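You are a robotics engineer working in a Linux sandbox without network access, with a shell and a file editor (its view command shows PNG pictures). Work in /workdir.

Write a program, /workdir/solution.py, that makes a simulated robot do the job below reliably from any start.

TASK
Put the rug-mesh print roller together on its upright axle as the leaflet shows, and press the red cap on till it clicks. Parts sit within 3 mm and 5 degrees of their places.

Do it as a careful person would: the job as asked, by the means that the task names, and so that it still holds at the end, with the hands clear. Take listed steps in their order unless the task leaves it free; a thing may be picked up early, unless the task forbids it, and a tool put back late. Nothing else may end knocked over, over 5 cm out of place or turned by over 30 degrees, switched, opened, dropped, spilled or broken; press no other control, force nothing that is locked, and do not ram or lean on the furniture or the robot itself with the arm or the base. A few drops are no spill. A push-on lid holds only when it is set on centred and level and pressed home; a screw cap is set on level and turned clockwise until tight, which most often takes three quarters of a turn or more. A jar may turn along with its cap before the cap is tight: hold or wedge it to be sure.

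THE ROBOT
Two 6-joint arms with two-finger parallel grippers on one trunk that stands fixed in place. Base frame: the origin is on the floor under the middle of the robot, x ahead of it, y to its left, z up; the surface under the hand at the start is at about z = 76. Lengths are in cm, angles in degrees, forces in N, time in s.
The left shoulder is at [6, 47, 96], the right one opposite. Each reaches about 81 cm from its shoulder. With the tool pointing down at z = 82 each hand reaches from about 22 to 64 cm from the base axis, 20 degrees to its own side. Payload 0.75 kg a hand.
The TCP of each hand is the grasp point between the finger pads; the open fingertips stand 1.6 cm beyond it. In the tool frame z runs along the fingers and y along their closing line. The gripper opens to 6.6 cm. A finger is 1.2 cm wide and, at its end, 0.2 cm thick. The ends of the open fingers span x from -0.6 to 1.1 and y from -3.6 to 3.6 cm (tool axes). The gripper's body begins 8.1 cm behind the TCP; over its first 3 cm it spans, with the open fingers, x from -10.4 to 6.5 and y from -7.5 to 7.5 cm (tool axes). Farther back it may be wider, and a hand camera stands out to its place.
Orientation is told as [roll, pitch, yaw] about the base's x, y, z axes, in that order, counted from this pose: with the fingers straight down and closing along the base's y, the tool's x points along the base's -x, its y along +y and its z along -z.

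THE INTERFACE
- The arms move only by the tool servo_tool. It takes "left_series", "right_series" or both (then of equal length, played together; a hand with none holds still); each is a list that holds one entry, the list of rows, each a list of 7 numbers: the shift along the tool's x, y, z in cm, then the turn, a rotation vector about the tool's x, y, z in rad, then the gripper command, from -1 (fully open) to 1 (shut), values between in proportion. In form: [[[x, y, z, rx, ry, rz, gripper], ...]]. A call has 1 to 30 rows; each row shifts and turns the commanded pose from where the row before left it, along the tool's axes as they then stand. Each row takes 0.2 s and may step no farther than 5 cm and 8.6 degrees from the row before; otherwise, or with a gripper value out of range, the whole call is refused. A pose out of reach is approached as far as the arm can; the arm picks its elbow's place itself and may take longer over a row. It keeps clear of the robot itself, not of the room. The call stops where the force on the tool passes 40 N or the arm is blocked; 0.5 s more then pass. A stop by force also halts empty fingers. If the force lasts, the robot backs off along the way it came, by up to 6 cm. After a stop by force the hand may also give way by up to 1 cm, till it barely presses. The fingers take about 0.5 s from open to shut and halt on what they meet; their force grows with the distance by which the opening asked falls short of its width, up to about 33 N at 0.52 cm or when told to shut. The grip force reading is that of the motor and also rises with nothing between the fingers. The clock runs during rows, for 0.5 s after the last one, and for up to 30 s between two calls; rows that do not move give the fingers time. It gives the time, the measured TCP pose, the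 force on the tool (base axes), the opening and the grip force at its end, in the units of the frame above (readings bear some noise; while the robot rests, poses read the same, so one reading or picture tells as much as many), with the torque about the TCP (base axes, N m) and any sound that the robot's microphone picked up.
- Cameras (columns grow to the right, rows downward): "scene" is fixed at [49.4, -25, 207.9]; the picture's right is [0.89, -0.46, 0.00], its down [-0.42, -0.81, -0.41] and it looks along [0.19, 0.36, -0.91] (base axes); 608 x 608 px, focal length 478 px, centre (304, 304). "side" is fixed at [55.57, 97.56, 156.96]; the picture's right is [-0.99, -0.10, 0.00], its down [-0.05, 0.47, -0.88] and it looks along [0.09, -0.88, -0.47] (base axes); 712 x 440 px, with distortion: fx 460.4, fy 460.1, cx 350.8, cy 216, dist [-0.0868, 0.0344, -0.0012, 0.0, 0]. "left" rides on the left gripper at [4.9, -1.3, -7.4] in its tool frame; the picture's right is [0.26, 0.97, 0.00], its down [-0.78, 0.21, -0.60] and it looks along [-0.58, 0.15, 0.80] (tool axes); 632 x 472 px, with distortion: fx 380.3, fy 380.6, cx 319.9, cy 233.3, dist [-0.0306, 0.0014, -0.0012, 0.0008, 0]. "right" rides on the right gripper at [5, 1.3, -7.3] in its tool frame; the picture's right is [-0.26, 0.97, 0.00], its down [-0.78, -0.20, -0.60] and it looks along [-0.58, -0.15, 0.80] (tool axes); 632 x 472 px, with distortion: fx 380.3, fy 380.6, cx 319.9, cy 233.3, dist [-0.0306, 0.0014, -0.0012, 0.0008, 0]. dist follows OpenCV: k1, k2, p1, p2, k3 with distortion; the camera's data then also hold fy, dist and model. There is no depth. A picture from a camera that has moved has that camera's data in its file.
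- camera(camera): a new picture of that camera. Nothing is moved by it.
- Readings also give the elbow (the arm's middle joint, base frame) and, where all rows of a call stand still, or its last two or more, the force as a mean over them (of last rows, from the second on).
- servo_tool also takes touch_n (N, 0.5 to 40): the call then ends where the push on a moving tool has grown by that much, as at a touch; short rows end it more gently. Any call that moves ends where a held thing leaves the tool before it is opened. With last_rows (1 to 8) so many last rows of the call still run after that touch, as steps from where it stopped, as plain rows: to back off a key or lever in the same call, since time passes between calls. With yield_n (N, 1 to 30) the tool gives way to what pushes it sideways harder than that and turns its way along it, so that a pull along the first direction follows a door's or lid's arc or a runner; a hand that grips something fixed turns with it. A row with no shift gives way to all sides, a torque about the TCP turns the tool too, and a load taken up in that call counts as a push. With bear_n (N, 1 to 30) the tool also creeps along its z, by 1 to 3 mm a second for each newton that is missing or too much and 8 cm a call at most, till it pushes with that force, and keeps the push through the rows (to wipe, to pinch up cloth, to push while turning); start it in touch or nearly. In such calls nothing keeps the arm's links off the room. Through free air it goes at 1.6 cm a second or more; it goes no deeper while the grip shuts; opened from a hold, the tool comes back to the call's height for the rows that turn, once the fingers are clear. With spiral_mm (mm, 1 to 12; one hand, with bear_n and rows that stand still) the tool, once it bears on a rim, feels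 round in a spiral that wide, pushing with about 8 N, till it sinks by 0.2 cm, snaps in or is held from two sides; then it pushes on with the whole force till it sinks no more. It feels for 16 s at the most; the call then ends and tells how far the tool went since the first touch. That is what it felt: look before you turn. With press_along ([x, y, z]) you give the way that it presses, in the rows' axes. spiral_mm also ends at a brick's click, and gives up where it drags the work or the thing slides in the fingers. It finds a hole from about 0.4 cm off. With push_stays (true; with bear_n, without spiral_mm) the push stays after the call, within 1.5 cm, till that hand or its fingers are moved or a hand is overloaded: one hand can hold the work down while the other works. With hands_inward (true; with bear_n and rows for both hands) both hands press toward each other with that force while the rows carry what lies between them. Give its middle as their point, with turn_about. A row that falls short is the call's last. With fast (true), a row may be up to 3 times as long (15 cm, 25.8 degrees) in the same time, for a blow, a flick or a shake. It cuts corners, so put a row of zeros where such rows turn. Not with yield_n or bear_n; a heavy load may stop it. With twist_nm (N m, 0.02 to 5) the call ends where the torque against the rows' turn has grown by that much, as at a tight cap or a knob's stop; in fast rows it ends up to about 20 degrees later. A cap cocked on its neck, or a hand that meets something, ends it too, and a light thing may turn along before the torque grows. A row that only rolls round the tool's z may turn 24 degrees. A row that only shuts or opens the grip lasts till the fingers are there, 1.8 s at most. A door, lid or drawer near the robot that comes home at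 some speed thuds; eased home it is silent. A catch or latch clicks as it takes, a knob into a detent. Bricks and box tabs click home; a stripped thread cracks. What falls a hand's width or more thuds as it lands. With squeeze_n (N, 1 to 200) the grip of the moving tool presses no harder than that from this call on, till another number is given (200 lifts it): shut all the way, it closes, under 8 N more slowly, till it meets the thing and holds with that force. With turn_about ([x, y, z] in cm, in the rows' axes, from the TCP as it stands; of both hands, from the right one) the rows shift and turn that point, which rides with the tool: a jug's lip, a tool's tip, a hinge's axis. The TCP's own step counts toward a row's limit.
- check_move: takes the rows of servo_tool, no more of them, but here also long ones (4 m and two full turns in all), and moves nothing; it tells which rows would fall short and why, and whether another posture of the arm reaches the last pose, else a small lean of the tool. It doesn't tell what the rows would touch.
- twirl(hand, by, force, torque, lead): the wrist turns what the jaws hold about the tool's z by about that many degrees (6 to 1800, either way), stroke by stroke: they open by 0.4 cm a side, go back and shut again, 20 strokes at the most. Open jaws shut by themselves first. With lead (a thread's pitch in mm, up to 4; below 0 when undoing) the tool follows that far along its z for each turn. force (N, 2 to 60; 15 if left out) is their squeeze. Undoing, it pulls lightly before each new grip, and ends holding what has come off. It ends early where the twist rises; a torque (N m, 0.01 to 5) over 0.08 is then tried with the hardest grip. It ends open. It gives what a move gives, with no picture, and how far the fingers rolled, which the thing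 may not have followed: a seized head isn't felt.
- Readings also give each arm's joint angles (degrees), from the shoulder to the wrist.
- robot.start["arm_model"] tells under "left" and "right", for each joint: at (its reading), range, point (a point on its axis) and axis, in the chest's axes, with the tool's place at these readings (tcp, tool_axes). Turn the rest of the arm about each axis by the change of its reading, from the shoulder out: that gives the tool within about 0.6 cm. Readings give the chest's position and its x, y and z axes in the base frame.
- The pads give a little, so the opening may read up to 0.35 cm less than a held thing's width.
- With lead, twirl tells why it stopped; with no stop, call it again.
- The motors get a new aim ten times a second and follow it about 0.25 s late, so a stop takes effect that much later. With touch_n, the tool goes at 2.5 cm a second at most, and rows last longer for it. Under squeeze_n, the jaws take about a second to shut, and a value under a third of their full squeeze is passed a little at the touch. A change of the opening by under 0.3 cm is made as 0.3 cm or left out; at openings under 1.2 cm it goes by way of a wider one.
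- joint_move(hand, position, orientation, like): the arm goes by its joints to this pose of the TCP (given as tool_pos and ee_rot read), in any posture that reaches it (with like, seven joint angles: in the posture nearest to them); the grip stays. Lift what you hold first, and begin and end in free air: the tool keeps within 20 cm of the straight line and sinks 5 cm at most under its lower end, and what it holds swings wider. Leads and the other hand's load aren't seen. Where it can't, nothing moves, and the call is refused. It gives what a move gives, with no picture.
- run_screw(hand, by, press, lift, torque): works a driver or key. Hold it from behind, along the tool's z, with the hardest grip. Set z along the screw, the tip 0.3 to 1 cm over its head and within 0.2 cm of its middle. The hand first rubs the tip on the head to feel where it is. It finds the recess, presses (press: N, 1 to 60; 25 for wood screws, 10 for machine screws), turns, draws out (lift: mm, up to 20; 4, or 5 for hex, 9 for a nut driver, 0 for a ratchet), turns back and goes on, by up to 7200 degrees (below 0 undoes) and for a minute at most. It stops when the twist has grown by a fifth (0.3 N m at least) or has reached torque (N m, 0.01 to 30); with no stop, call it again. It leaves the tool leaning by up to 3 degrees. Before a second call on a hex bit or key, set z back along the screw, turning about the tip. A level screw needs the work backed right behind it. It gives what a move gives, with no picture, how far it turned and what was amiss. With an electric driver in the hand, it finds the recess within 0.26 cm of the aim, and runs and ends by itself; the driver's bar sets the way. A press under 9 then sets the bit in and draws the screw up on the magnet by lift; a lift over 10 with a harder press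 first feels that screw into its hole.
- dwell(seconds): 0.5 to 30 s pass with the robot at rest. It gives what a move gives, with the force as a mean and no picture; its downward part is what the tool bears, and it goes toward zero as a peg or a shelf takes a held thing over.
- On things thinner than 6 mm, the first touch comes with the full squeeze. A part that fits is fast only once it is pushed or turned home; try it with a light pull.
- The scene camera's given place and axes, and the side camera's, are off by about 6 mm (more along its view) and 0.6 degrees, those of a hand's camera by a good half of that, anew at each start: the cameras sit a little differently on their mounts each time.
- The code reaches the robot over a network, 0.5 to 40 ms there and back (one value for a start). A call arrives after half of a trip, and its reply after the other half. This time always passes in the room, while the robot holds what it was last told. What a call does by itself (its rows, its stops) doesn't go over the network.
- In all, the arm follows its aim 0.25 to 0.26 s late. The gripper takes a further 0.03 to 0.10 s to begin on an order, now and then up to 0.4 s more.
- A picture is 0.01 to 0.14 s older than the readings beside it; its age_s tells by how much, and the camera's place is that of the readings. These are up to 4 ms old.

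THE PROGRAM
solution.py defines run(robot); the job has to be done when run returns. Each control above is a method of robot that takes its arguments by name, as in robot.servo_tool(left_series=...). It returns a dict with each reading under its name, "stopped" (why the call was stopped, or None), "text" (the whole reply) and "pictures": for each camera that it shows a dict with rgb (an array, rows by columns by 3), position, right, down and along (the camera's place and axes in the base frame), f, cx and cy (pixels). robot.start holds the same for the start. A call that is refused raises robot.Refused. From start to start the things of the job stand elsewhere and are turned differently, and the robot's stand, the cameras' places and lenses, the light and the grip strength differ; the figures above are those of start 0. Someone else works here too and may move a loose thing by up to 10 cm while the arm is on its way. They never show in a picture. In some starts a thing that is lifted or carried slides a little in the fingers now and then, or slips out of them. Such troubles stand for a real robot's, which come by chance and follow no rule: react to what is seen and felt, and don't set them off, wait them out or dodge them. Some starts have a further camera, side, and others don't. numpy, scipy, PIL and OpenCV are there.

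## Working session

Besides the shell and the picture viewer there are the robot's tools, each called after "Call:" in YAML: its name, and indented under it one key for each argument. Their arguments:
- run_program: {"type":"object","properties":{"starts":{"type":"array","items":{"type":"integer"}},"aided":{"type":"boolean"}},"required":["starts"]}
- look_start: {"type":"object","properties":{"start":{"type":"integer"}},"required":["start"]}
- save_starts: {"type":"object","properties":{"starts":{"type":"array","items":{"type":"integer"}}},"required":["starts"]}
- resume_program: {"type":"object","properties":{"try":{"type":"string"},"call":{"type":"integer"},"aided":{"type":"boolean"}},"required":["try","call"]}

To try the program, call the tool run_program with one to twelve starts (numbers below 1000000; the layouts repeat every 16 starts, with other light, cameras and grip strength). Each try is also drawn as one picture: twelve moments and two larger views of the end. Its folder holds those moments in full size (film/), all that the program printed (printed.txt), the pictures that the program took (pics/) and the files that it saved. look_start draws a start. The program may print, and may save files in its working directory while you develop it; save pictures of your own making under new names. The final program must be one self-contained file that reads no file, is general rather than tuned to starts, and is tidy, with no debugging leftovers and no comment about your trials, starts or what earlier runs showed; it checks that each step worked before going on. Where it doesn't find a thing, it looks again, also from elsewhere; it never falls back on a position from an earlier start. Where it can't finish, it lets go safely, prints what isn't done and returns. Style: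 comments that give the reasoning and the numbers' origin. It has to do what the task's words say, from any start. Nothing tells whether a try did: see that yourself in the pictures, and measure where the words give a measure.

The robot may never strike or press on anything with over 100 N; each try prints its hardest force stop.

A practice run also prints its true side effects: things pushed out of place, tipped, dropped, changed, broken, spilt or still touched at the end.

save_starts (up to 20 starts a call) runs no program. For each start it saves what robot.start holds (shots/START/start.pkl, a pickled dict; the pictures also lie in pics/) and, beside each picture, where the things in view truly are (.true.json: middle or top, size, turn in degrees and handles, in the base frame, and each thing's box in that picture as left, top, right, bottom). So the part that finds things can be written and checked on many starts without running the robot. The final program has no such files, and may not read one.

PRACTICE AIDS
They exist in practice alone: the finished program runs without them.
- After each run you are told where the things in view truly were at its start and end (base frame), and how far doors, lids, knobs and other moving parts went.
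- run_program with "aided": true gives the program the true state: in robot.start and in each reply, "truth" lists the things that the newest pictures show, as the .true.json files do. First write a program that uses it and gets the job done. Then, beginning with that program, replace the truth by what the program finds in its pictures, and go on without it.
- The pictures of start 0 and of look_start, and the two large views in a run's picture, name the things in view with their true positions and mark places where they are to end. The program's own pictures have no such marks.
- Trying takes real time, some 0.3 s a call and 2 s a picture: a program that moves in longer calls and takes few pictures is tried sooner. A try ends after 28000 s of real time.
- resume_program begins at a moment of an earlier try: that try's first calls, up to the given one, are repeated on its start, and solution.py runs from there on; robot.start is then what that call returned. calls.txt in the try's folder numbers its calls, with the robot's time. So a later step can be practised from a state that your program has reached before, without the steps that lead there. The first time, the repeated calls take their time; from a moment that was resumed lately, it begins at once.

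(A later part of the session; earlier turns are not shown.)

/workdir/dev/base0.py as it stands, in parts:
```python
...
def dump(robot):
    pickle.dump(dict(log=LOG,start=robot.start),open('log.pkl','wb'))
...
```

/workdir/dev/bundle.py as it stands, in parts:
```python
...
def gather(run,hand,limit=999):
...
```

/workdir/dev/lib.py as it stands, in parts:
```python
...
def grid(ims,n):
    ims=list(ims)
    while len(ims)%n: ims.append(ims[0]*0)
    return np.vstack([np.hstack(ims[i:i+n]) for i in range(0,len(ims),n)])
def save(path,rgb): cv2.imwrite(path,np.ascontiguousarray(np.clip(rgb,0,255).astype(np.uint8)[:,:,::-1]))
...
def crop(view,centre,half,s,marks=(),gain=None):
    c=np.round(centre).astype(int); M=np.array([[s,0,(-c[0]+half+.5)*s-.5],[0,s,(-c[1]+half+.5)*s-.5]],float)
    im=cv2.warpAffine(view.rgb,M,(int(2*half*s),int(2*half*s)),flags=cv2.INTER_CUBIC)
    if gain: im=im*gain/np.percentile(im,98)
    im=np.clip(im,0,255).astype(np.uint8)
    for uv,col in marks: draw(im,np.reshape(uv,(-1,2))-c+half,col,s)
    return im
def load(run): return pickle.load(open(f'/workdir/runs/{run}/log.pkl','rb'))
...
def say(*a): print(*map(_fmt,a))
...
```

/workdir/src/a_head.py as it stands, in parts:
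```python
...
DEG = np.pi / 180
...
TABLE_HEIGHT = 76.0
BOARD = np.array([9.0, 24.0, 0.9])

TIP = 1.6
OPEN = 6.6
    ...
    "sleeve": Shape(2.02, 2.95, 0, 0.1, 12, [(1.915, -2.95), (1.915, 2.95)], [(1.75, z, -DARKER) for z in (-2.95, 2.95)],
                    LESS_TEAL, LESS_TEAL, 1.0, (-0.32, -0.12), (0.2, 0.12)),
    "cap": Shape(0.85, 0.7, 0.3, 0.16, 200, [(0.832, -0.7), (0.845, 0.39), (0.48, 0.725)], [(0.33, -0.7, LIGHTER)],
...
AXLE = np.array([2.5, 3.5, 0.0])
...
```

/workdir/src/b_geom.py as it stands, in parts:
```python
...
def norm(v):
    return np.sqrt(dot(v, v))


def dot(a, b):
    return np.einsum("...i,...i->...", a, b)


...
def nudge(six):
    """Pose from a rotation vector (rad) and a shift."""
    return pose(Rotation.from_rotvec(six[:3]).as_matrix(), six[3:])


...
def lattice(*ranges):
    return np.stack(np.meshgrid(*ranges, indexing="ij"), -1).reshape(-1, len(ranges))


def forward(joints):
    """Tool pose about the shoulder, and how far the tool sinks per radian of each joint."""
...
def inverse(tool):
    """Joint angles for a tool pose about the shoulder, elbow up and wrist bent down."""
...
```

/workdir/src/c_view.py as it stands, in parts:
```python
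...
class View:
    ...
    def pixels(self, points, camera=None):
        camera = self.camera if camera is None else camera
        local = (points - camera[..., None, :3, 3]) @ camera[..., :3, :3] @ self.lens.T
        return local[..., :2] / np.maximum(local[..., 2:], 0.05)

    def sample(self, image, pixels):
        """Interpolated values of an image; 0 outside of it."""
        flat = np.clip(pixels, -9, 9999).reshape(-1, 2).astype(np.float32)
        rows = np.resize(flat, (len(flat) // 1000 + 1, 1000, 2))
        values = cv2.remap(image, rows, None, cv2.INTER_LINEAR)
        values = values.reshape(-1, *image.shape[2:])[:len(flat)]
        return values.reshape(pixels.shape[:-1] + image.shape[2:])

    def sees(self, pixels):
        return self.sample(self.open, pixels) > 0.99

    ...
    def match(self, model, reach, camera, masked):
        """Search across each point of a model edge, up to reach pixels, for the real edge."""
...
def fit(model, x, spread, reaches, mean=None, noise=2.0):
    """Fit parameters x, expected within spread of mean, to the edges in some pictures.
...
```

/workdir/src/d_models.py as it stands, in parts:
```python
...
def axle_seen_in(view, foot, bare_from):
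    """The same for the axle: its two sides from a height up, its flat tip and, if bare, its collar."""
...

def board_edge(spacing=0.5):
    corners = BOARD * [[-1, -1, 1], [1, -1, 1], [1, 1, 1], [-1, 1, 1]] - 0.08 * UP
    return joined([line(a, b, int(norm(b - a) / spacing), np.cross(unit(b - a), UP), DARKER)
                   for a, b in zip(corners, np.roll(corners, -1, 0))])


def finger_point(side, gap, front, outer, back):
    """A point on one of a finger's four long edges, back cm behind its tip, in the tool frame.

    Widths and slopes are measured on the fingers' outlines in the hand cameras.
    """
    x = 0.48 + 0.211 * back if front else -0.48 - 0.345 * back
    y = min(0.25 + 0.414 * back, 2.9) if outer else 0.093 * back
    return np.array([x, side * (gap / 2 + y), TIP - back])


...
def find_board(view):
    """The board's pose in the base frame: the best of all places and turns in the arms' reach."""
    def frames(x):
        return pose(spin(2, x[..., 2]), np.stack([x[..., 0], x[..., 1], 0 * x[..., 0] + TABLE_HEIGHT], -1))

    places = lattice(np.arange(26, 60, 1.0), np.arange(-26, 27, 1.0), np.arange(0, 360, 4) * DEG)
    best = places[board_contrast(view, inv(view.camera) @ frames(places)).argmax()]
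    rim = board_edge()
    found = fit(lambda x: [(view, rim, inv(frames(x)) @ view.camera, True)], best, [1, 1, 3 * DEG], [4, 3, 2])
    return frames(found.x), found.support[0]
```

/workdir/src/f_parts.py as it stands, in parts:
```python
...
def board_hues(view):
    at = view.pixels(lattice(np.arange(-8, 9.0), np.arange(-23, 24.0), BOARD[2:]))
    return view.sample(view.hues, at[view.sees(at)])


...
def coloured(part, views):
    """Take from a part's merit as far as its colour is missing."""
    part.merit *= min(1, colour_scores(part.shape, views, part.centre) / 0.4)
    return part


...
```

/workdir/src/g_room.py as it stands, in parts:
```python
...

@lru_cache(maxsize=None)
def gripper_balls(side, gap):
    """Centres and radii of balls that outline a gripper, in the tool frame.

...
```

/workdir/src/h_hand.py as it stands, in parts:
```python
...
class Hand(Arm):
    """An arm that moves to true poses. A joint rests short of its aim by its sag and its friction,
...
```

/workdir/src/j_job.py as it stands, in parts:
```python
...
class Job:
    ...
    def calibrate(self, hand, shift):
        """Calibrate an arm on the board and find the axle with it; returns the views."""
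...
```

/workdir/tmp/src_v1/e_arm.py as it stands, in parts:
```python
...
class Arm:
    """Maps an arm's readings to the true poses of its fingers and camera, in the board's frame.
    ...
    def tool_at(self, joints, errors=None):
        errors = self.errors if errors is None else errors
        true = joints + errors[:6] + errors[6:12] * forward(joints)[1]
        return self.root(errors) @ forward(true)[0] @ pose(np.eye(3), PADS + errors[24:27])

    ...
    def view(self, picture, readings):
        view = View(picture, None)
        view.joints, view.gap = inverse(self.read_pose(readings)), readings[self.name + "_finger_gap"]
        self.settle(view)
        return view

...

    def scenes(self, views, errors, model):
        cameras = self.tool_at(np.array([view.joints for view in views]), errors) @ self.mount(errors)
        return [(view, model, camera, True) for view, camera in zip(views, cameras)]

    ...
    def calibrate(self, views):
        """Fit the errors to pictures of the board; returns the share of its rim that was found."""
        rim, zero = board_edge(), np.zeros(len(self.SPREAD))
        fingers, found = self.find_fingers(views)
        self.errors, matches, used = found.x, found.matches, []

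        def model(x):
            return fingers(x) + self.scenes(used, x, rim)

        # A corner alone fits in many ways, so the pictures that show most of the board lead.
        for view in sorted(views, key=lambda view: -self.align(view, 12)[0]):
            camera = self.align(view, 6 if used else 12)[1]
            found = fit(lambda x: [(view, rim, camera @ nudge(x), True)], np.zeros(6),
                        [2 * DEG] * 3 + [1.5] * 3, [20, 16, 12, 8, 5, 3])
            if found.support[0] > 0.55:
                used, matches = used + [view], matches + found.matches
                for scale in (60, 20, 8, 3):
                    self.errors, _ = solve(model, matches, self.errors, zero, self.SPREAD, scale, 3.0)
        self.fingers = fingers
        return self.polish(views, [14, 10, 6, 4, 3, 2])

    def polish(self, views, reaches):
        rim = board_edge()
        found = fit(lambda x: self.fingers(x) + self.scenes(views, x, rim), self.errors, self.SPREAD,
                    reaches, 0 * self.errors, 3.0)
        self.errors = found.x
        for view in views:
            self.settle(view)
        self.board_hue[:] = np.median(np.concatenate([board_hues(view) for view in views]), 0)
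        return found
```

```bash
cd /workdir && cat > dev/sag.py <<'E'
exec(open('/workdir/dev/lib.py').read())
R=[];S=[]
for run in sys.argv[1:]:
    L=load(run); prev={}
    steps={n:k for n,t,k in L['notes'] if t=='step'}
    for n,t,k in L['notes']:
        if t!='aim': continue
        h=k['hand']; c=L['calls'][n-1]; p=prev.get(h); prev[h]=k
        if p is None or c[0]!='servo_tool' or 'out of reach' in c[2]['text']: continue
        rows=np.array(c[1][h+'_series'][0]); T=forward(p['aim'])[0]; P=[T]
        for row in rows: T=T@nudge(np.r_[row[3:6],row[:3]]); P.append(T)
        q=inverse(np.array(P)); d=np.diff(q,axis=0); d=d[abs(d).max(1)>1e-6]
        if not len(d): continue
        R.append(dict(run=run,h=h,n=n,q0=p['joints'],q=k['joints'],a0=p['aim'],a=k['aim'],last=d[-1],rows=len(d),held=k['held'],step=steps.get(n),F=np.array(c[2][h+'_contact_force']),off=k['offset'],turn=abs(rows[:,3:6]).max()))
pickle.dump(R,open('/workdir/tmp/R.pkl','wb'))
st=[r for r in R if r['step']]
M=np.array([r['step']['missing'] for r in st]); sh=np.array([r['step']['shift'] for r in st]); lr=np.array([r['step']['learn'] for r in st])
for name,m in (('small',norm(sh)<.45),('mid',(norm(sh)>=.45)&(norm(sh)<.9)),('big',norm(sh)>=.9)):
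    for l in (1,0):
        k=m&(lr==l); say(name,l,int(k.sum()),'xy pct',np.percentile(norm(M[k,:2]),[50,75,90,98]),'z',np.percentile(M[k,2],[5,25,50,75,95]))
for j in range(6):
    for key in sorted({(r['run'],r['h']) for r in st}):
        X=[r for r in st if (r['run'],r['h'])==key and r['step']['learn']]
        if len(X)<15: continue
        lead=np.array([(r['a']-r['q'])[j] for r in X])/DEG; went=np.array([(r['q']-r['q0'])[j] for r in X])/DEG; lev=np.array([forward(r['q'])[1][j] for r in X])
        base=(Hand.SAG[0,j]+Hand.SAG[1,j]*lev)/DEG; e=lead-base; f=np.mean(np.maximum(Hand.FRICTION[0,j]+Hand.FRICTION[1,j]*lev,.05*DEG))/DEG
        up,dn=went>.1,went<-.1
        if up.sum()>2 and dn.sum()>2: say(j+1,key[0][4:],key[1][0],'up',int(up.sum()),np.median(e[up]),np.std(e[up]),'dn',int(dn.sum()),np.median(e[dn]),np.std(e[dn]),'model f',f,'lever',lev.mean())
E
python dev/sag.py 010_start0 010_start3 010_start5 010_start7 010_start14
```

```text
small 1 191 xy pct [0.09 0.12 0.15 0.24] z [-0.20 -0.06 0.00 0.07 0.20]
small 0 144 xy pct [0.07 0.13 0.18 0.34] z [-0.32 -0.16 -0.05 0.05 0.17]
mid 1 132 xy pct [0.11 0.17 0.24 0.36] z [-0.20 -0.05 0.03 0.12 0.31]
mid 0 86 xy pct [0.09 0.12 0.18 0.25] z [-0.19 -0.07 0.02 0.10 0.17]
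big 1 93 xy pct [0.12 0.17 0.21 0.40] z [-0.20 -0.05 0.08 0.18 0.45]
big 0 32 xy pct [0.07 0.11 0.20 0.24] z [-0.18 -0.10 -0.04 0.00 0.10]
1 start0 l up 12 0.31 0.11 dn 7 -0.28 0.12 model f 0.20 lever 0.00
1 start14 l up 5 0.32 0.07 dn 5 -0.36 0.03 model f 0.20 lever 0.00
1 start3 r up 3 0.46 0.06 dn 3 -0.17 0.03 model f 0.20 lever 0.00
1 start5 l up 10 0.25 0.11 dn 7 -0.24 0.08 model f 0.20 lever 0.00
2 start0 l up 36 0.03 0.27 dn 6 -1.44 0.54 model f 0.74 lever 53.38
2 start14 l up 43 0.14 0.26 dn 7 -1.49 0.47 model f 0.82 lever 57.57
2 start14 r up 19 0.03 0.12 dn 4 -1.41 0.14 model f 0.75 lever 53.75
2 start5 l up 54 -0.07 0.15 dn 5 -1.59 0.17 model f 0.76 lever 54.26
3 start0 l up 42 -0.17 0.32 dn 25 -1.01 0.44 model f 0.27 lever 32.53
3 start0 r up 10 -0.31 0.38 dn 8 -0.77 0.31 model f 0.27 lever 34.91
3 start14 l up 47 -0.54 0.43 dn 25 -1.26 0.48 model f 0.27 lever 33.99
3 start14 r up 16 -0.29 0.19 dn 10 -1.02 0.21 model f 0.27 lever 32.81
3 start3 l up 7 -0.17 0.37 dn 4 -0.88 0.22 model f 0.27 lever 32.54
3 start3 r up 9 -0.39 0.29 dn 7 -1.12 0.17 model f 0.27 lever 37.86
3 start5 l up 41 -0.19 0.28 dn 21 -0.94 0.43 model f 0.27 lever 33.16
3 start7 r up 6 -0.58 0.36 dn 5 -0.99 0.32 model f 0.27 lever 37.77
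4 start0 l up 11 -0.06 0.22 dn 14 -0.13 0.25 model f 0.10 lever 2.54
4 start0 r up 9 0.11 0.18 dn 7 -0.37 0.16 model f 0.10 lever 2.01
4 start14 l up 14 0.14 0.20 dn 20 -0.03 0.36 model f 0.10 lever -0.94
4 start14 r up 9 0.15 2.70 dn 12 -0.24 1.88 model f 0.10 lever 1.69
4 start3 l up 3 0.02 0.07 dn 4 -0.25 0.19 model f 0.10 lever -0.49
4 start3 r up 7 -0.12 0.14 dn 4 -0.20 0.12 model f 0.10 lever 0.69
4 start5 l up 15 0.01 0.30 dn 13 0.08 0.25 model f 0.10 lever 0.83
5 start0 l up 25 0.08 0.24 dn 58 -0.11 0.16 model f 0.05 lever 4.60
5 start0 r up 7 -0.15 0.20 dn 14 -0.18 0.14 model f 0.05 lever 6.09
5 start14 l up 21 0.23 0.27 dn 56 0.15 0.32 model f 0.05 lever 5.99
5 start14 r up 11 0.16 1.73 dn 24 -0.05 0.84 model f 0.05 lever 5.58
5 start3 l up 3 0.28 0.24 dn 11 -0.21 0.26 model f 0.05 lever 6.22
5 start3 r up 8 0.22 0.16 dn 13 -0.07 0.14 model f 0.05 lever 9.97
5 start5 l up 22 0.18 0.24 dn 65 0.03 0.23 model f 0.05 lever 5.42
5 start7 r up 4 -0.15 0.29 dn 9 -0.09 0.20 model f 0.05 lever 9.49
6 start0 l up 23 0.36 0.31 dn 17 -0.02 0.32 model f 0.27 lever 0.00
6 start0 r up 8 0.24 0.23 dn 9 -0.28 0.20 model f 0.27 lever 0.00
6 start14 l up 24 0.12 0.44 dn 15 -0.37 0.16 model f 0.27 lever 0.00
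6 start14 r up 16 0.28 0.30 dn 13 -0.36 3.46 model f 0.27 lever 0.00
6 start3 l up 4 0.50 0.04 dn 4 -0.04 0.08 model f 0.27 lever 0.00
6 start3 r up 6 0.36 0.26 dn 8 0.01 0.14 model f 0.27 lever 0.00
6 start5 l up 21 0.21 0.26 dn 28 -0.16 0.35 model f 0.27 lever 0.00
6 start7 r up 3 0.08 0.15 dn 5 -0.36 0.06 model f 0.27 lever 0.00
```

```bash
cd /workdir && cat > dev/rimres.py <<'E'
exec(open('/workdir/dev/bundle.py').read().split("if __name__")[0])
run,hand=sys.argv[1:3]
L,a,V=gather(run,hand,8); board_hues=lambda v:np.zeros((1,2))
a.calibrate(V[:5]); f=a.polish(V,[8,5,3,2]); rim=board_edge(); ims=[]
for v in V:
    m=v.match(rim,6,v.camera,True); r=-dot(v.pixels(rim.points)-m.pixels,m.normal); out=[]
    for o in ([0,-1,0],[1,0,0],[0,1,0],[-1,0,0]):
        k=(rim.outward@o>.9)&(m.weight>.5)
        if k.sum()>3: out.append((int(k.sum()),'exp' if dot(v.camera[:3,3]-rim.points[k][0],np.array(o,float))>0 else 'sil',np.percentile(r[k],[20,50,80])))
    say(v.index+1,*out)
v=V[4]
for p in ([-9,-10,.9],[-9,8,.9],[9,-14,.9],[0,-24,.9]):
    uv=v.pixels(board_edge(.25).points); ims.append(crop(v,v.pixels(np.array([p],float))[0],30,5,[(uv,(0,0,255))]))
save('/workdir/tmp/a.png',grid(ims,4))
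E
python dev/rimres.py 010_start5 right
```

```text
33 (36 sil [-0.82 -0.58 -0.43]) (38 sil [-0.35 -0.18 -0.04]) (38 exp [-0.40 -0.22 -0.05])
36 (25 sil [0.06 0.21 0.44]) (94 sil [-0.31 -0.08 0.05]) (30 sil [-0.46 -0.34 -0.18])
39 (21 exp [-0.27 -0.07 0.11]) (91 sil [-0.10 0.02 0.23]) (36 sil [0.03 0.44 0.85]) (94 sil [-0.02 0.15 0.39])
42 (20 sil [0.26 0.43 0.49]) (92 sil [-0.33 -0.11 0.10]) (22 sil [-0.28 -0.05 0.23]) (30 exp [-0.70 -0.51 -0.35])
45 (31 sil [0.02 0.30 0.78]) (42 sil [0.91 1.59 1.86]) (7 sil [1.07 1.26 1.40]) (83 exp [0.16 0.36 0.48])
48 (45 sil [-2.98 0.64 1.00]) (20 sil [-0.13 0.14 0.49])
51 (52 sil [-0.49 -0.33 -0.20]) (28 sil [-0.59 -0.12 0.24]) (23 sil [-0.43 -0.33 -0.09])
54 (51 sil [0.05 0.40 3.12]) (16 sil [-0.99 -0.73 0.88]) (25 sil [-3.30 -2.76 -2.21])
```

View /workdir/tmp/a.png

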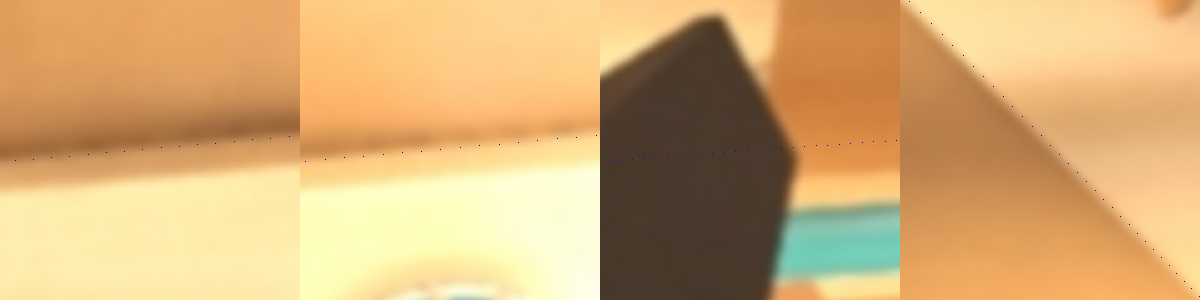

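```bash
cd /workdir && cp -r src tmp/src_v2 && cat > dev/ed.py <<'E'
def sub(f,a,b):
    f='/workdir/src/'+f; s=open(f).read(); assert s.count(a)==1,(f,s.count(a),a); open(f,'w').write(s.replace(a,b))
def between(f,a,b,new):
    f='/workdir/src/'+f; s=open(f).read(); i=s.index(a); j=s.index(b,i+1) if b else len(s); open(f,'w').write(s[:i]+new+s[j:])
E
python - <<'E'
exec(open('/workdir/dev/ed.py').read())
sub('d_models.py','''def board_edge(spacing=0.5):
''','''@lru_cache(maxsize=None)
def board_edge(spacing=0.5):
''')
sub('d_models.py','''def finger_point(''','''def board_seen_in(view, camera):
    """The board's rim for fit(). Where a side face shows, its two edges are too alike, so it is left out."""
    rim = board_edge()
    return view, rim._replace(weight=1.0 * (dot(camera[:3, 3] - rim.points, rim.outward) < 3)), camera, True


def finger_point(''')
sub('e_arm.py','''    def scenes(self, views, errors, model):''','''    def scenes(self, views, errors):''')
sub('e_arm.py','''[(view, model, camera, True) for view''','''[board_seen_in(view, camera) for view''')
sub('e_arm.py','''        rim, zero = board_edge(), np.zeros(len(self.SPREAD))
''','')
sub('e_arm.py','self.scenes(used, x, rim)','self.scenes(used, x)')
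sub('e_arm.py','[(view, rim, camera @ nudge(x), True)]','[board_seen_in(view, camera @ nudge(x))]')
sub('e_arm.py','self.errors, zero, self.SPREAD','self.errors, 0 * self.errors, self.SPREAD')
sub('e_arm.py','''        rim = board_edge()
        found = fit(lambda x: self.fingers(x) + self.scenes(views, x, rim)''','''        found = fit(lambda x: self.fingers(x) + self.scenes(views, x)''')
sub('e_arm.py','''np.median(np.concatenate([board_hues(view) for view in views]), 0)''','''np.median(np.vstack([board_hues(view) for view in views] + [BOARD_HUE] * 20), 0)''')
sub('f_parts.py','''    at = view.pixels(lattice(np.arange(-8, 9.0), np.arange(-23, 24.0), BOARD[2:]))
    return view.sample(view.hues, at[view.sees(at)])''','''    """Hues all over the board, but not where it is overexposed."""
    at = view.pixels(lattice(np.arange(-8, 9.0), np.arange(-23, 24.0), BOARD[2:]))
    return view.sample(view.hues, at)[view.sees(at) & (view.sample(view.rgb, at).max(-1) < 240)]''')
sub('a_head.py','''BOARD = np.array([9.0, 24.0, 0.9])
''','''BOARD = np.array([9.0, 24.0, 0.9])
BOARD_HUE = np.array([0.16, 0.28])
''')
sub('a_head.py','(-0.32, -0.12), (0.2, 0.12)','(-0.32, -0.12), (0.25, 0.13)')
sub('f_parts.py','part.centre) / 0.4)','part.centre) / 0.28)')
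E
cat > dev/caltest.py <<'E'
exec(open('/workdir/dev/lib.py').read())
for run in sys.argv[1:]:
  L=load(run); N={n-1:k for n,t,k in L['notes'] if t=='view'}
  for hand in ('left','right'):
    I=[i for i in N if N[i]['hand']==hand][:8]
    a=Arm(hand,L['start']); a.board=N[I[0]]['board']
    V=[a.view(L['calls'][i][2]['pictures'][hand],N[i]['readings']) for i in I]
    f0=a.calibrate(V[:5]); e5=a.errors.copy(); f=a.polish(V,[8,5,3,2])
    g=fit(lambda x:[axle_seen_in(v,x,2.65) for v in V[5:]],AXLE,[.3,.3,.3],[9,6,4,3,2])
    say(run,hand,f0.support[1:],f.support[6:],g.x,g.support,a.board_hue,'5 vs 8',(a.tool_at(V[7].joints,e5)-V[7].tool)[:3,3])
E
python dev/caltest.py 010_start0 010_start3 010_start5 010_start7 010_start14
```

```text
010_start0 left [0.89 0.87 0.89 0.86 0.72] [0.89 0.71 0.71] [2.48 3.51 0.04] [0.78 0.90 0.90] [0.17 0.28] 5 vs 8 [0.08 0.08 -0.02]
010_start0 right [0.95 0.83 0.87 0.87 0.67] [0.58 0.82 0.74] [2.50 3.48 0.03] [0.86 0.95 0.92] [0.20 0.30] 5 vs 8 [-0.05 0.05 0.08]
010_start3 left [0.95 0.96 0.96 0.98 0.87] [0.95 0.97 0.84] [2.47 3.51 0.04] [0.75 0.79 0.87] [0.16 0.27] 5 vs 8 [-0.05 -0.04 0.00]
010_start3 right [0.99 0.92 0.98 0.92 0.83] [0.88 0.99 0.94] [2.51 3.49 0.02] [0.86 0.94 0.92] [0.14 0.25] 5 vs 8 [0.06 -0.03 -0.09]
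010_start5 left [0.96 0.92 0.93 0.88 0.67] [0.88 0.72 0.71] [2.50 3.46 -0.00] [0.72 0.93 0.87] [0.24 0.37] 5 vs 8 [0.00 -0.04 -0.04]
010_start5 right [0.99 0.91 0.90 0.89 0.80] [0.51 0.89 0.75] [2.50 3.47 0.01] [0.88 0.78 0.83] [0.24 0.35] 5 vs 8 [0.09 -0.02 0.01]
010_start7 left [0.97 0.92 0.87 0.96 0.93] [0.92 0.94 0.89] [2.56 3.50 0.01] [0.73 0.85 0.83] [0.20 0.29] 5 vs 8 [0.04 -0.03 0.03]
010_start7 right [0.95 0.93 0.88 0.96 0.78] [0.89 0.96 0.95] [2.49 3.47 -0.00] [0.85 0.94 0.90] [0.15 0.25] 5 vs 8 [0.04 -0.07 0.08]
010_start14 left [0.89 0.91 0.91 0.90 0.87] [0.97 0.91 0.84] [2.48 3.48 0.01] [0.81 0.85 0.90] [0.16 0.32] 5 vs 8 [-0.00 -0.03 0.02]
010_start14 right [0.99 0.97 0.95 0.93 0.80] [0.86 0.91 0.83] [2.50 3.45 -0.02] [0.78 0.89 0.79] [0.21 0.35] 5 vs 8 [0.01 -0.02 0.03]
```

```bash
cd /workdir && wc -l src/*.py && cat src/a_head.py src/b_geom.py src/c_view.py
```

```text
   59 src/a_head.py
  115 src/b_geom.py
  133 src/c_view.py
  144 src/d_models.py
  123 src/e_arm.py
  131 src/f_parts.py
   66 src/g_room.py
  261 src/h_hand.py
  215 src/i_plan.py
  406 src/j_job.py
 1653 total
from collections import namedtuple
from copy import copy
from functools import lru_cache, reduce

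import cv2
import numpy as np
from numpy.linalg import inv
from scipy.spatial.transform import Rotation

DEG = np.pi / 180
UP = np.array([0.0, 0.0, 1.0])

# Link lengths, read off robot.start["arm_model"].
UPPER_ARM = np.array([5.956, 0.0, 30.0])
FOREARM, HAND = 30.0, 19.974
REACH = 60.2

TABLE_HEIGHT = 76.0
BOARD = np.array([9.0, 24.0, 0.9])
BOARD_HUE = np.array([0.16, 0.28])

TIP = 1.6
OPEN = 6.6
HANDLE_RADIUS = 1.1
HANDLE_ENDS = np.array([[2.5, -5.5, 6.6], [2.5, -13.0, 6.6]])
PADS = np.array([0.35, 0, 0])

# How red, green and blue change on the way out of a body; all zeros stands for any change.
DARKER, LIGHTER, ANY = np.array([0, -0.7, -0.7]), np.array([0.8, 0.5, 0]), np.zeros(3)
LESS_BLUE, LESS_TEAL, LESS_RED = np.array([0.6, 0, -1]), np.array([1.2, -0.7, 0]), np.array([-0.3, 1, 0.3])

Shape = namedtuple("Shape", "radius half spare play squeeze rims holes tint crease crease_weight hue hue_spread")
SHAPES = {
    "disc": Shape(1.95, 0.4, 0.15, 0.22, 20, [(1.943, -0.365), (1.943, 0.365)], [(0.42, z, LIGHTER) for z in (-0.38, 0.38)],
                  LIGHTER, ANY, 0.3, (-0.11, -0.26), (0.1, 0.1)),
    "core": Shape(1.7, 3.0, 0, 0.28, 20, [(1.69, -2.98), (1.69, 2.98)], [(0.475, z, LIGHTER) for z in (-3, 3)],
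                  ANY, ANY, 1.0, (0.32, 0.34), (0.12, 0.14)),
    "sleeve": Shape(2.02, 2.95, 0, 0.1, 12, [(1.915, -2.95), (1.915, 2.95)], [(1.75, z, -DARKER) for z in (-2.95, 2.95)],
                    LESS_TEAL, LESS_TEAL, 1.0, (-0.32, -0.12), (0.25, 0.13)),
    "cap": Shape(0.85, 0.7, 0.3, 0.16, 200, [(0.832, -0.7), (0.845, 0.39), (0.48, 0.725)], [(0.33, -0.7, LIGHTER)],
                 LESS_RED, ANY, 0.0, (0.75, -0.1), (0.25, 0.2)),
}

AXLE = np.array([2.5, 3.5, 0.0])
AXLE_RADIUS, AXLE_TOP, COLLAR_RADIUS, COLLAR_TOP = 0.3, 11.26, 0.71, 2.65
HOVER = 2.6
STEPS = [("disc", 3.05), ("core", 6.45), ("sleeve", 6.4), ("disc", 9.85), ("cap", 11.05)]
FLIP = np.diag([-1.0, 1, -1, 1])
# Lowest and highest corner of: plate, posts, wire, ferrule, the handle's cradle.
BLOCKS = np.array([[[0.45, -1.75, 0], [4.55, 4.75, 2.0]], [[1.1, -1.6, 0], [3.9, 0.05, 4.7]],
                   [[2.2, -3.3, 4.7], [2.8, -0.3, 6.9]], [[2.0, -5.0, 6.1], [3.0, -3.2, 7.1]],
                   [[0.4, -10.55, 0], [4.55, -8.0, 7.1]]])
# x, y, radius and top of: the boss and the three pegs.
POSTS = [(-4, 15, 1.45, 1.6), (4.5, 11.5, 0.27, 1.9), (4.5, 18.5, 0.27, 1.9), (-4.5, -19, 0.27, 1.9)]
WORK_AREA = np.array([[-60.0, -35.0], [24.0, 35.0]])
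CLUTTER_HEIGHT = 9.0
# Corners, in the left tool's frame, of: rail, camera, the housing opposite, motor and wrist.
GRIPPER_BLOCKS = [((-2.6, -7.5, -10.8), (2.0, 7.5, -8.1), 0.7), ((2.5, -2.2, -9.0), (6.2, -0.4, -6.8), 0.8),
                  ((-11.0, -2.6, -14.0), (-5.6, 2.6, -9.3), 0.8), ((-3.8, -3.5, -22.0), (3.2, 3.5, -13.0), 1.5)]


# ---------------------------------------------------------------- geometry

def unit(v):
    v = np.asarray(v, float)
    return v / (norm(v)[..., None] + 1e-12)


def norm(v):
    return np.sqrt(dot(v, v))


def dot(a, b):
    return np.einsum("...i,...i->...", a, b)


def spin(axis, angle):
    """Rotation matrices about coordinate axis 0, 1 or 2, for any shape of angle."""
    angle = np.asarray(angle, float)
    out = np.zeros(angle.shape + (3, 3))
    i, j = (axis + 1) % 3, (axis + 2) % 3
    out[..., axis, axis] = 1
    out[..., i, i] = out[..., j, j] = np.cos(angle)
    out[..., j, i] = np.sin(angle)
    out[..., i, j] = -np.sin(angle)
    return out


def pose(rotation, position):
    """4 x 4 poses; like the helpers below it takes whole arrays of them."""
    position = np.asarray(position, float)
    out = np.zeros(np.broadcast_shapes(rotation.shape[:-2], position.shape[:-1]) + (4, 4))
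    out[..., :3, :3], out[..., :3, 3], out[..., 3, 3] = rotation, position, 1
    return out


def turned(frame, vectors):
    return (frame[..., :3, :3] @ np.asarray(vectors, float)[..., None])[..., 0]


def placed(frame, points):
    return turned(frame, points) + frame[..., :3, 3]


def shifted(frame, by):
    return pose(frame[..., :3, :3], frame[..., :3, 3] + by)


def nudge(six):
    """Pose from a rotation vector (rad) and a shift."""
    return pose(Rotation.from_rotvec(six[:3]).as_matrix(), six[3:])


def turn_between(a, b):
    """Rotation vector, in a's axes, that takes pose a to pose b."""
    return Rotation.from_matrix(a[:3, :3].T @ b[:3, :3]).as_rotvec()


def blend(a, b, share):
    rotation = a[:3, :3] @ Rotation.from_rotvec(share * turn_between(a, b)).as_matrix()
    return pose(rotation, a[:3, 3] + share * (b[:3, 3] - a[:3, 3]))


def along(axis):
    """Rotations whose z is the given axis."""
    axis = unit(axis)
    return spin(2, np.arctan2(axis[..., 1], axis[..., 0])) @ spin(1, np.arccos(axis[..., 2]))


def attitude(heading, lean):
    """Fingers down, then swung towards the heading by lean, the closing line level."""
    return spin(2, heading) @ spin(1, np.pi - np.asarray(lean))


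def ring(count):
    angle = 2 * np.pi * (np.arange(count) + 0.5) / count
    return np.c_[np.cos(angle), np.sin(angle), np.zeros(count)]


def lattice(*ranges):
    return np.stack(np.meshgrid(*ranges, indexing="ij"), -1).reshape(-1, len(ranges))


def forward(joints):
    """Tool pose about the shoulder, and how far the tool sinks per radian of each joint."""
    q = np.moveaxis(joints, -1, 0)
    heading = spin(2, q[0])
    elbow = turned(heading @ spin(1, q[1]), UPPER_ARM)
    forearm = heading @ spin(1, q[1] + q[2])
    wrist = elbow + FOREARM * forearm[..., 2]
    rolled = forearm @ spin(2, q[3])
    rotation = rolled @ spin(1, q[4]) @ spin(2, q[5])
    tcp = wrist + HAND * rotation[..., 2]
    levers = np.zeros_like(joints)
    for k, (axis, point) in enumerate([(heading[..., 1], 0), (heading[..., 1], elbow),
                                       (forearm[..., 2], wrist), (rolled[..., 1], wrist)]):
        levers[..., k + 1] = -np.cross(axis, tcp - point)[..., 2]
    return pose(rotation, tcp), levers


def inverse(tool):
    """Joint angles for a tool pose about the shoulder, elbow up and wrist bent down."""
    wrist = tool[..., :3, 3] - HAND * tool[..., :3, 2]
    upper, crook = norm(UPPER_ARM), np.arctan2(UPPER_ARM[0], UPPER_ARM[2])
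    cosine = (dot(wrist, wrist) - upper ** 2 - FOREARM ** 2) / (2 * upper * FOREARM)
    bend = np.arccos(np.clip(cosine, -1, 1))
    heading = np.arctan2(wrist[..., 1], wrist[..., 0])
    pitch = (np.arctan2(norm(wrist[..., :2]), wrist[..., 2])
             - np.arctan2(FOREARM * np.sin(bend), upper + FOREARM * np.cos(bend)))
    rest = np.swapaxes(spin(2, heading) @ spin(1, pitch + bend), -1, -2) @ tool[..., :3, :3]
    return np.stack([heading, pitch - crook, bend + crook,
                     np.arctan2(rest[..., 1, 2], rest[..., 0, 2]),
                     np.arccos(np.clip(rest[..., 2, 2], -1, 1)),
                     np.arctan2(rest[..., 2, 1], -rest[..., 2, 0])], -1)


# ---------------------------------------------------------------- pictures

# A model's edge, point by point: its direction, the way out of the body, and a weight that
# is 0 where the edge is hidden. tint tells how red, green and blue change on the way out;
# all zeros stands for a change of any kind.
Edge = namedtuple("Edge", "points tangents outward weight tint")


def edge(points, tangents, outward, tint, weight=1.0):
    full = [np.broadcast_to(a, points.shape) for a in (tangents, outward, tint)]
    return Edge(points, full[0], full[1], np.broadcast_to(weight, points.shape[:-1]), full[2])


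def line(a, b, count, outward, tint, weight=1.0):
    a, b = np.asarray(a, float), np.asarray(b, float)
    points = a + np.outer((np.arange(count) + 0.5) / count, b - a)
    return edge(points, unit(b - a), np.asarray(outward, float), tint, weight)


def joined(edges):
    axis = edges[0].weight.ndim - 1
    return Edge(*(np.concatenate(field, axis) for field in zip(*edges)))


def hue(rgb):
    """Log ratios red / green and green / blue; they stay the same in shade and at any exposure."""
    return -np.diff(np.log(rgb + 10), axis=-1)


class View:
    """A picture, freed of lens distortion, with the pose of its camera."""

    def __init__(self, picture, camera):
        self.lens = np.array([[picture["f"], 0, picture["cx"]],
                              [0, picture.get("fy", picture["f"]), picture["cy"]], [0, 0, 1.0]])
        rgb = np.ascontiguousarray(picture["rgb"]).astype(np.float32)
        rgb = cv2.undistort(rgb, self.lens, np.asarray(picture.get("dist", np.zeros(5)), float))
        self.rgb = cv2.GaussianBlur(rgb, (0, 0), 0.7)
        self.hues = hue(cv2.GaussianBlur(self.rgb, (0, 0), 2.5))
        self.camera = camera
        self.open = np.ones(rgb.shape[:2], np.float32)

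    def pixels(self, points, camera=None):
        camera = self.camera if camera is None else camera
        local = (points - camera[..., None, :3, 3]) @ camera[..., :3, :3] @ self.lens.T
        return local[..., :2] / np.maximum(local[..., 2:], 0.05)

    def sample(self, image, pixels):
        """Interpolated values of an image; 0 outside of it."""
        flat = np.clip(pixels, -9, 9999).reshape(-1, 2).astype(np.float32)
        rows = np.resize(flat, (len(flat) // 1000 + 1, 1000, 2))
        values = cv2.remap(image, rows, None, cv2.INTER_LINEAR)
        values = values.reshape(-1, *image.shape[2:])[:len(flat)]
        return values.reshape(pixels.shape[:-1] + image.shape[2:])

    def sees(self, pixels):
        return self.sample(self.open, pixels) > 0.99

    def cover(self, corners, margin, camera=None):
        """Leave out what a convex body hides."""
        hull = cv2.convexHull(np.clip(self.pixels(corners, camera), -9999, 9999).astype(np.int32))
        cv2.fillConvexPoly(self.open, hull, 0)
        cv2.polylines(self.open, [hull], True, 0, 2 * margin + 1)

    def across(self, model, camera):
        """Where a model edge lies in the picture, and its outward normals there."""
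        at = self.pixels(model.points, camera)
        normal = unit(self.pixels(model.points + 0.01 * model.tangents, camera) - at)[..., ::-1] * [1, -1]
        outward = self.pixels(model.points + 0.01 * model.outward, camera) - at
        return at, normal * np.where(dot(normal, outward) < 0, -1, 1)[..., None]

    def match(self, model, reach, camera, masked):
        """Search across each point of a model edge, up to reach pixels, for the real edge."""
        at, normal = self.across(model, camera)
        steps = np.arange(-reach - 1, reach + 1.1, 0.5)
        path = at[:, None] + steps[:, None] * normal[:, None]
        colours = self.sample(self.rgb, path)
        seen = self.sees(path) if masked else colours.max(-1) > 0
        level = colours.mean((1, 2))[:, None, None] + 20
        slope = (colours[:, 2:] - colours[:, :-2]) / level
        strength = np.where(model.tint.any(1)[:, None], dot(slope, model.tint[:, None]), norm(slope))
        before, middle, after = strength[:, :-2], strength[:, 1:-1], strength[:, 2:]
        peaks = (middle >= before) & (middle > after) & seen[:, :-4] & seen[:, 4:]
        merit = np.sqrt(np.maximum(middle, 0)) * peaks * np.exp(-0.5 * (steps[2:-2] / reach) ** 2)
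        best = np.arange(len(at)), merit.argmax(1)
        bend = np.minimum(before + after - 2 * middle, -1e-9)[best]
        offset = steps[2:-2][best[1]] + 0.25 * np.clip((before - after)[best] / bend, -2, 2)
        # Grain makes slopes of some 1.5 % a pixel; from 5 % on an edge is beyond doubt.
        trust = np.clip((middle[best] * peaks[best] - 0.015) / 0.035, 0, 1)
        visible = model.weight * seen[:, len(steps) // 2]
        return Match(at + offset[:, None] * normal, normal, trust * visible, visible)


Match = namedtuple("Match", "pixels normal weight visible")


def misses(scenes, matches):
    return np.concatenate([dot(view.pixels(model.points, camera) - match.pixels, match.normal)
                           for (view, model, camera, _), match in zip(scenes, matches)])


def solve(model, matches, x, mean, spread, scale, noise):
    """Gauss-Newton steps on matched edges; misses beyond scale pixels lose their say."""
    weight = np.concatenate([match.weight for match in matches]) / noise ** 2
    for _ in range(2):
        miss = misses(model(x), matches)
        slopes = np.array([(misses(model(x + step), matches) - miss) * 1e3
                           for step in np.diag(spread) * 1e-3])
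        weighted = slopes * weight / (1 + (miss / scale) ** 2) ** 2
        information = weighted @ slopes.T + np.eye(len(x))
        x = x - spread * np.linalg.solve(information, weighted @ miss + (x - mean) / spread)
    return x, inv(information) * np.outer(spread, spread)


Fit = namedtuple("Fit", "x covariance support seen matches")


def fit(model, x, spread, reaches, mean=None, noise=2.0):
    """Fit parameters x, expected within spread of mean, to the edges in some pictures.

    model(x) lists (view, edge, camera, masked). support tells, for each entry, the share
    of the visible points that found an edge within about a pixel, and seen their number.
    """
    mean = x if mean is None else mean
    for reach in reaches:
        matches = [view.match(outline, reach, camera, masked) for view, outline, camera, masked in model(x)]
        x, covariance = solve(model, matches, x, mean, np.asarray(spread, float), 0.8 * reach, noise)
    found = [(match.weight * np.exp(-0.5 * (misses([scene], [match]) / 1.2) ** 2)).sum()
             for scene, match in zip(model(x), matches)]
    seen = np.array([match.visible.sum() for match in matches])
    return Fit(x, covariance, np.array(found) / (seen + 1e-6), seen, matches)
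```

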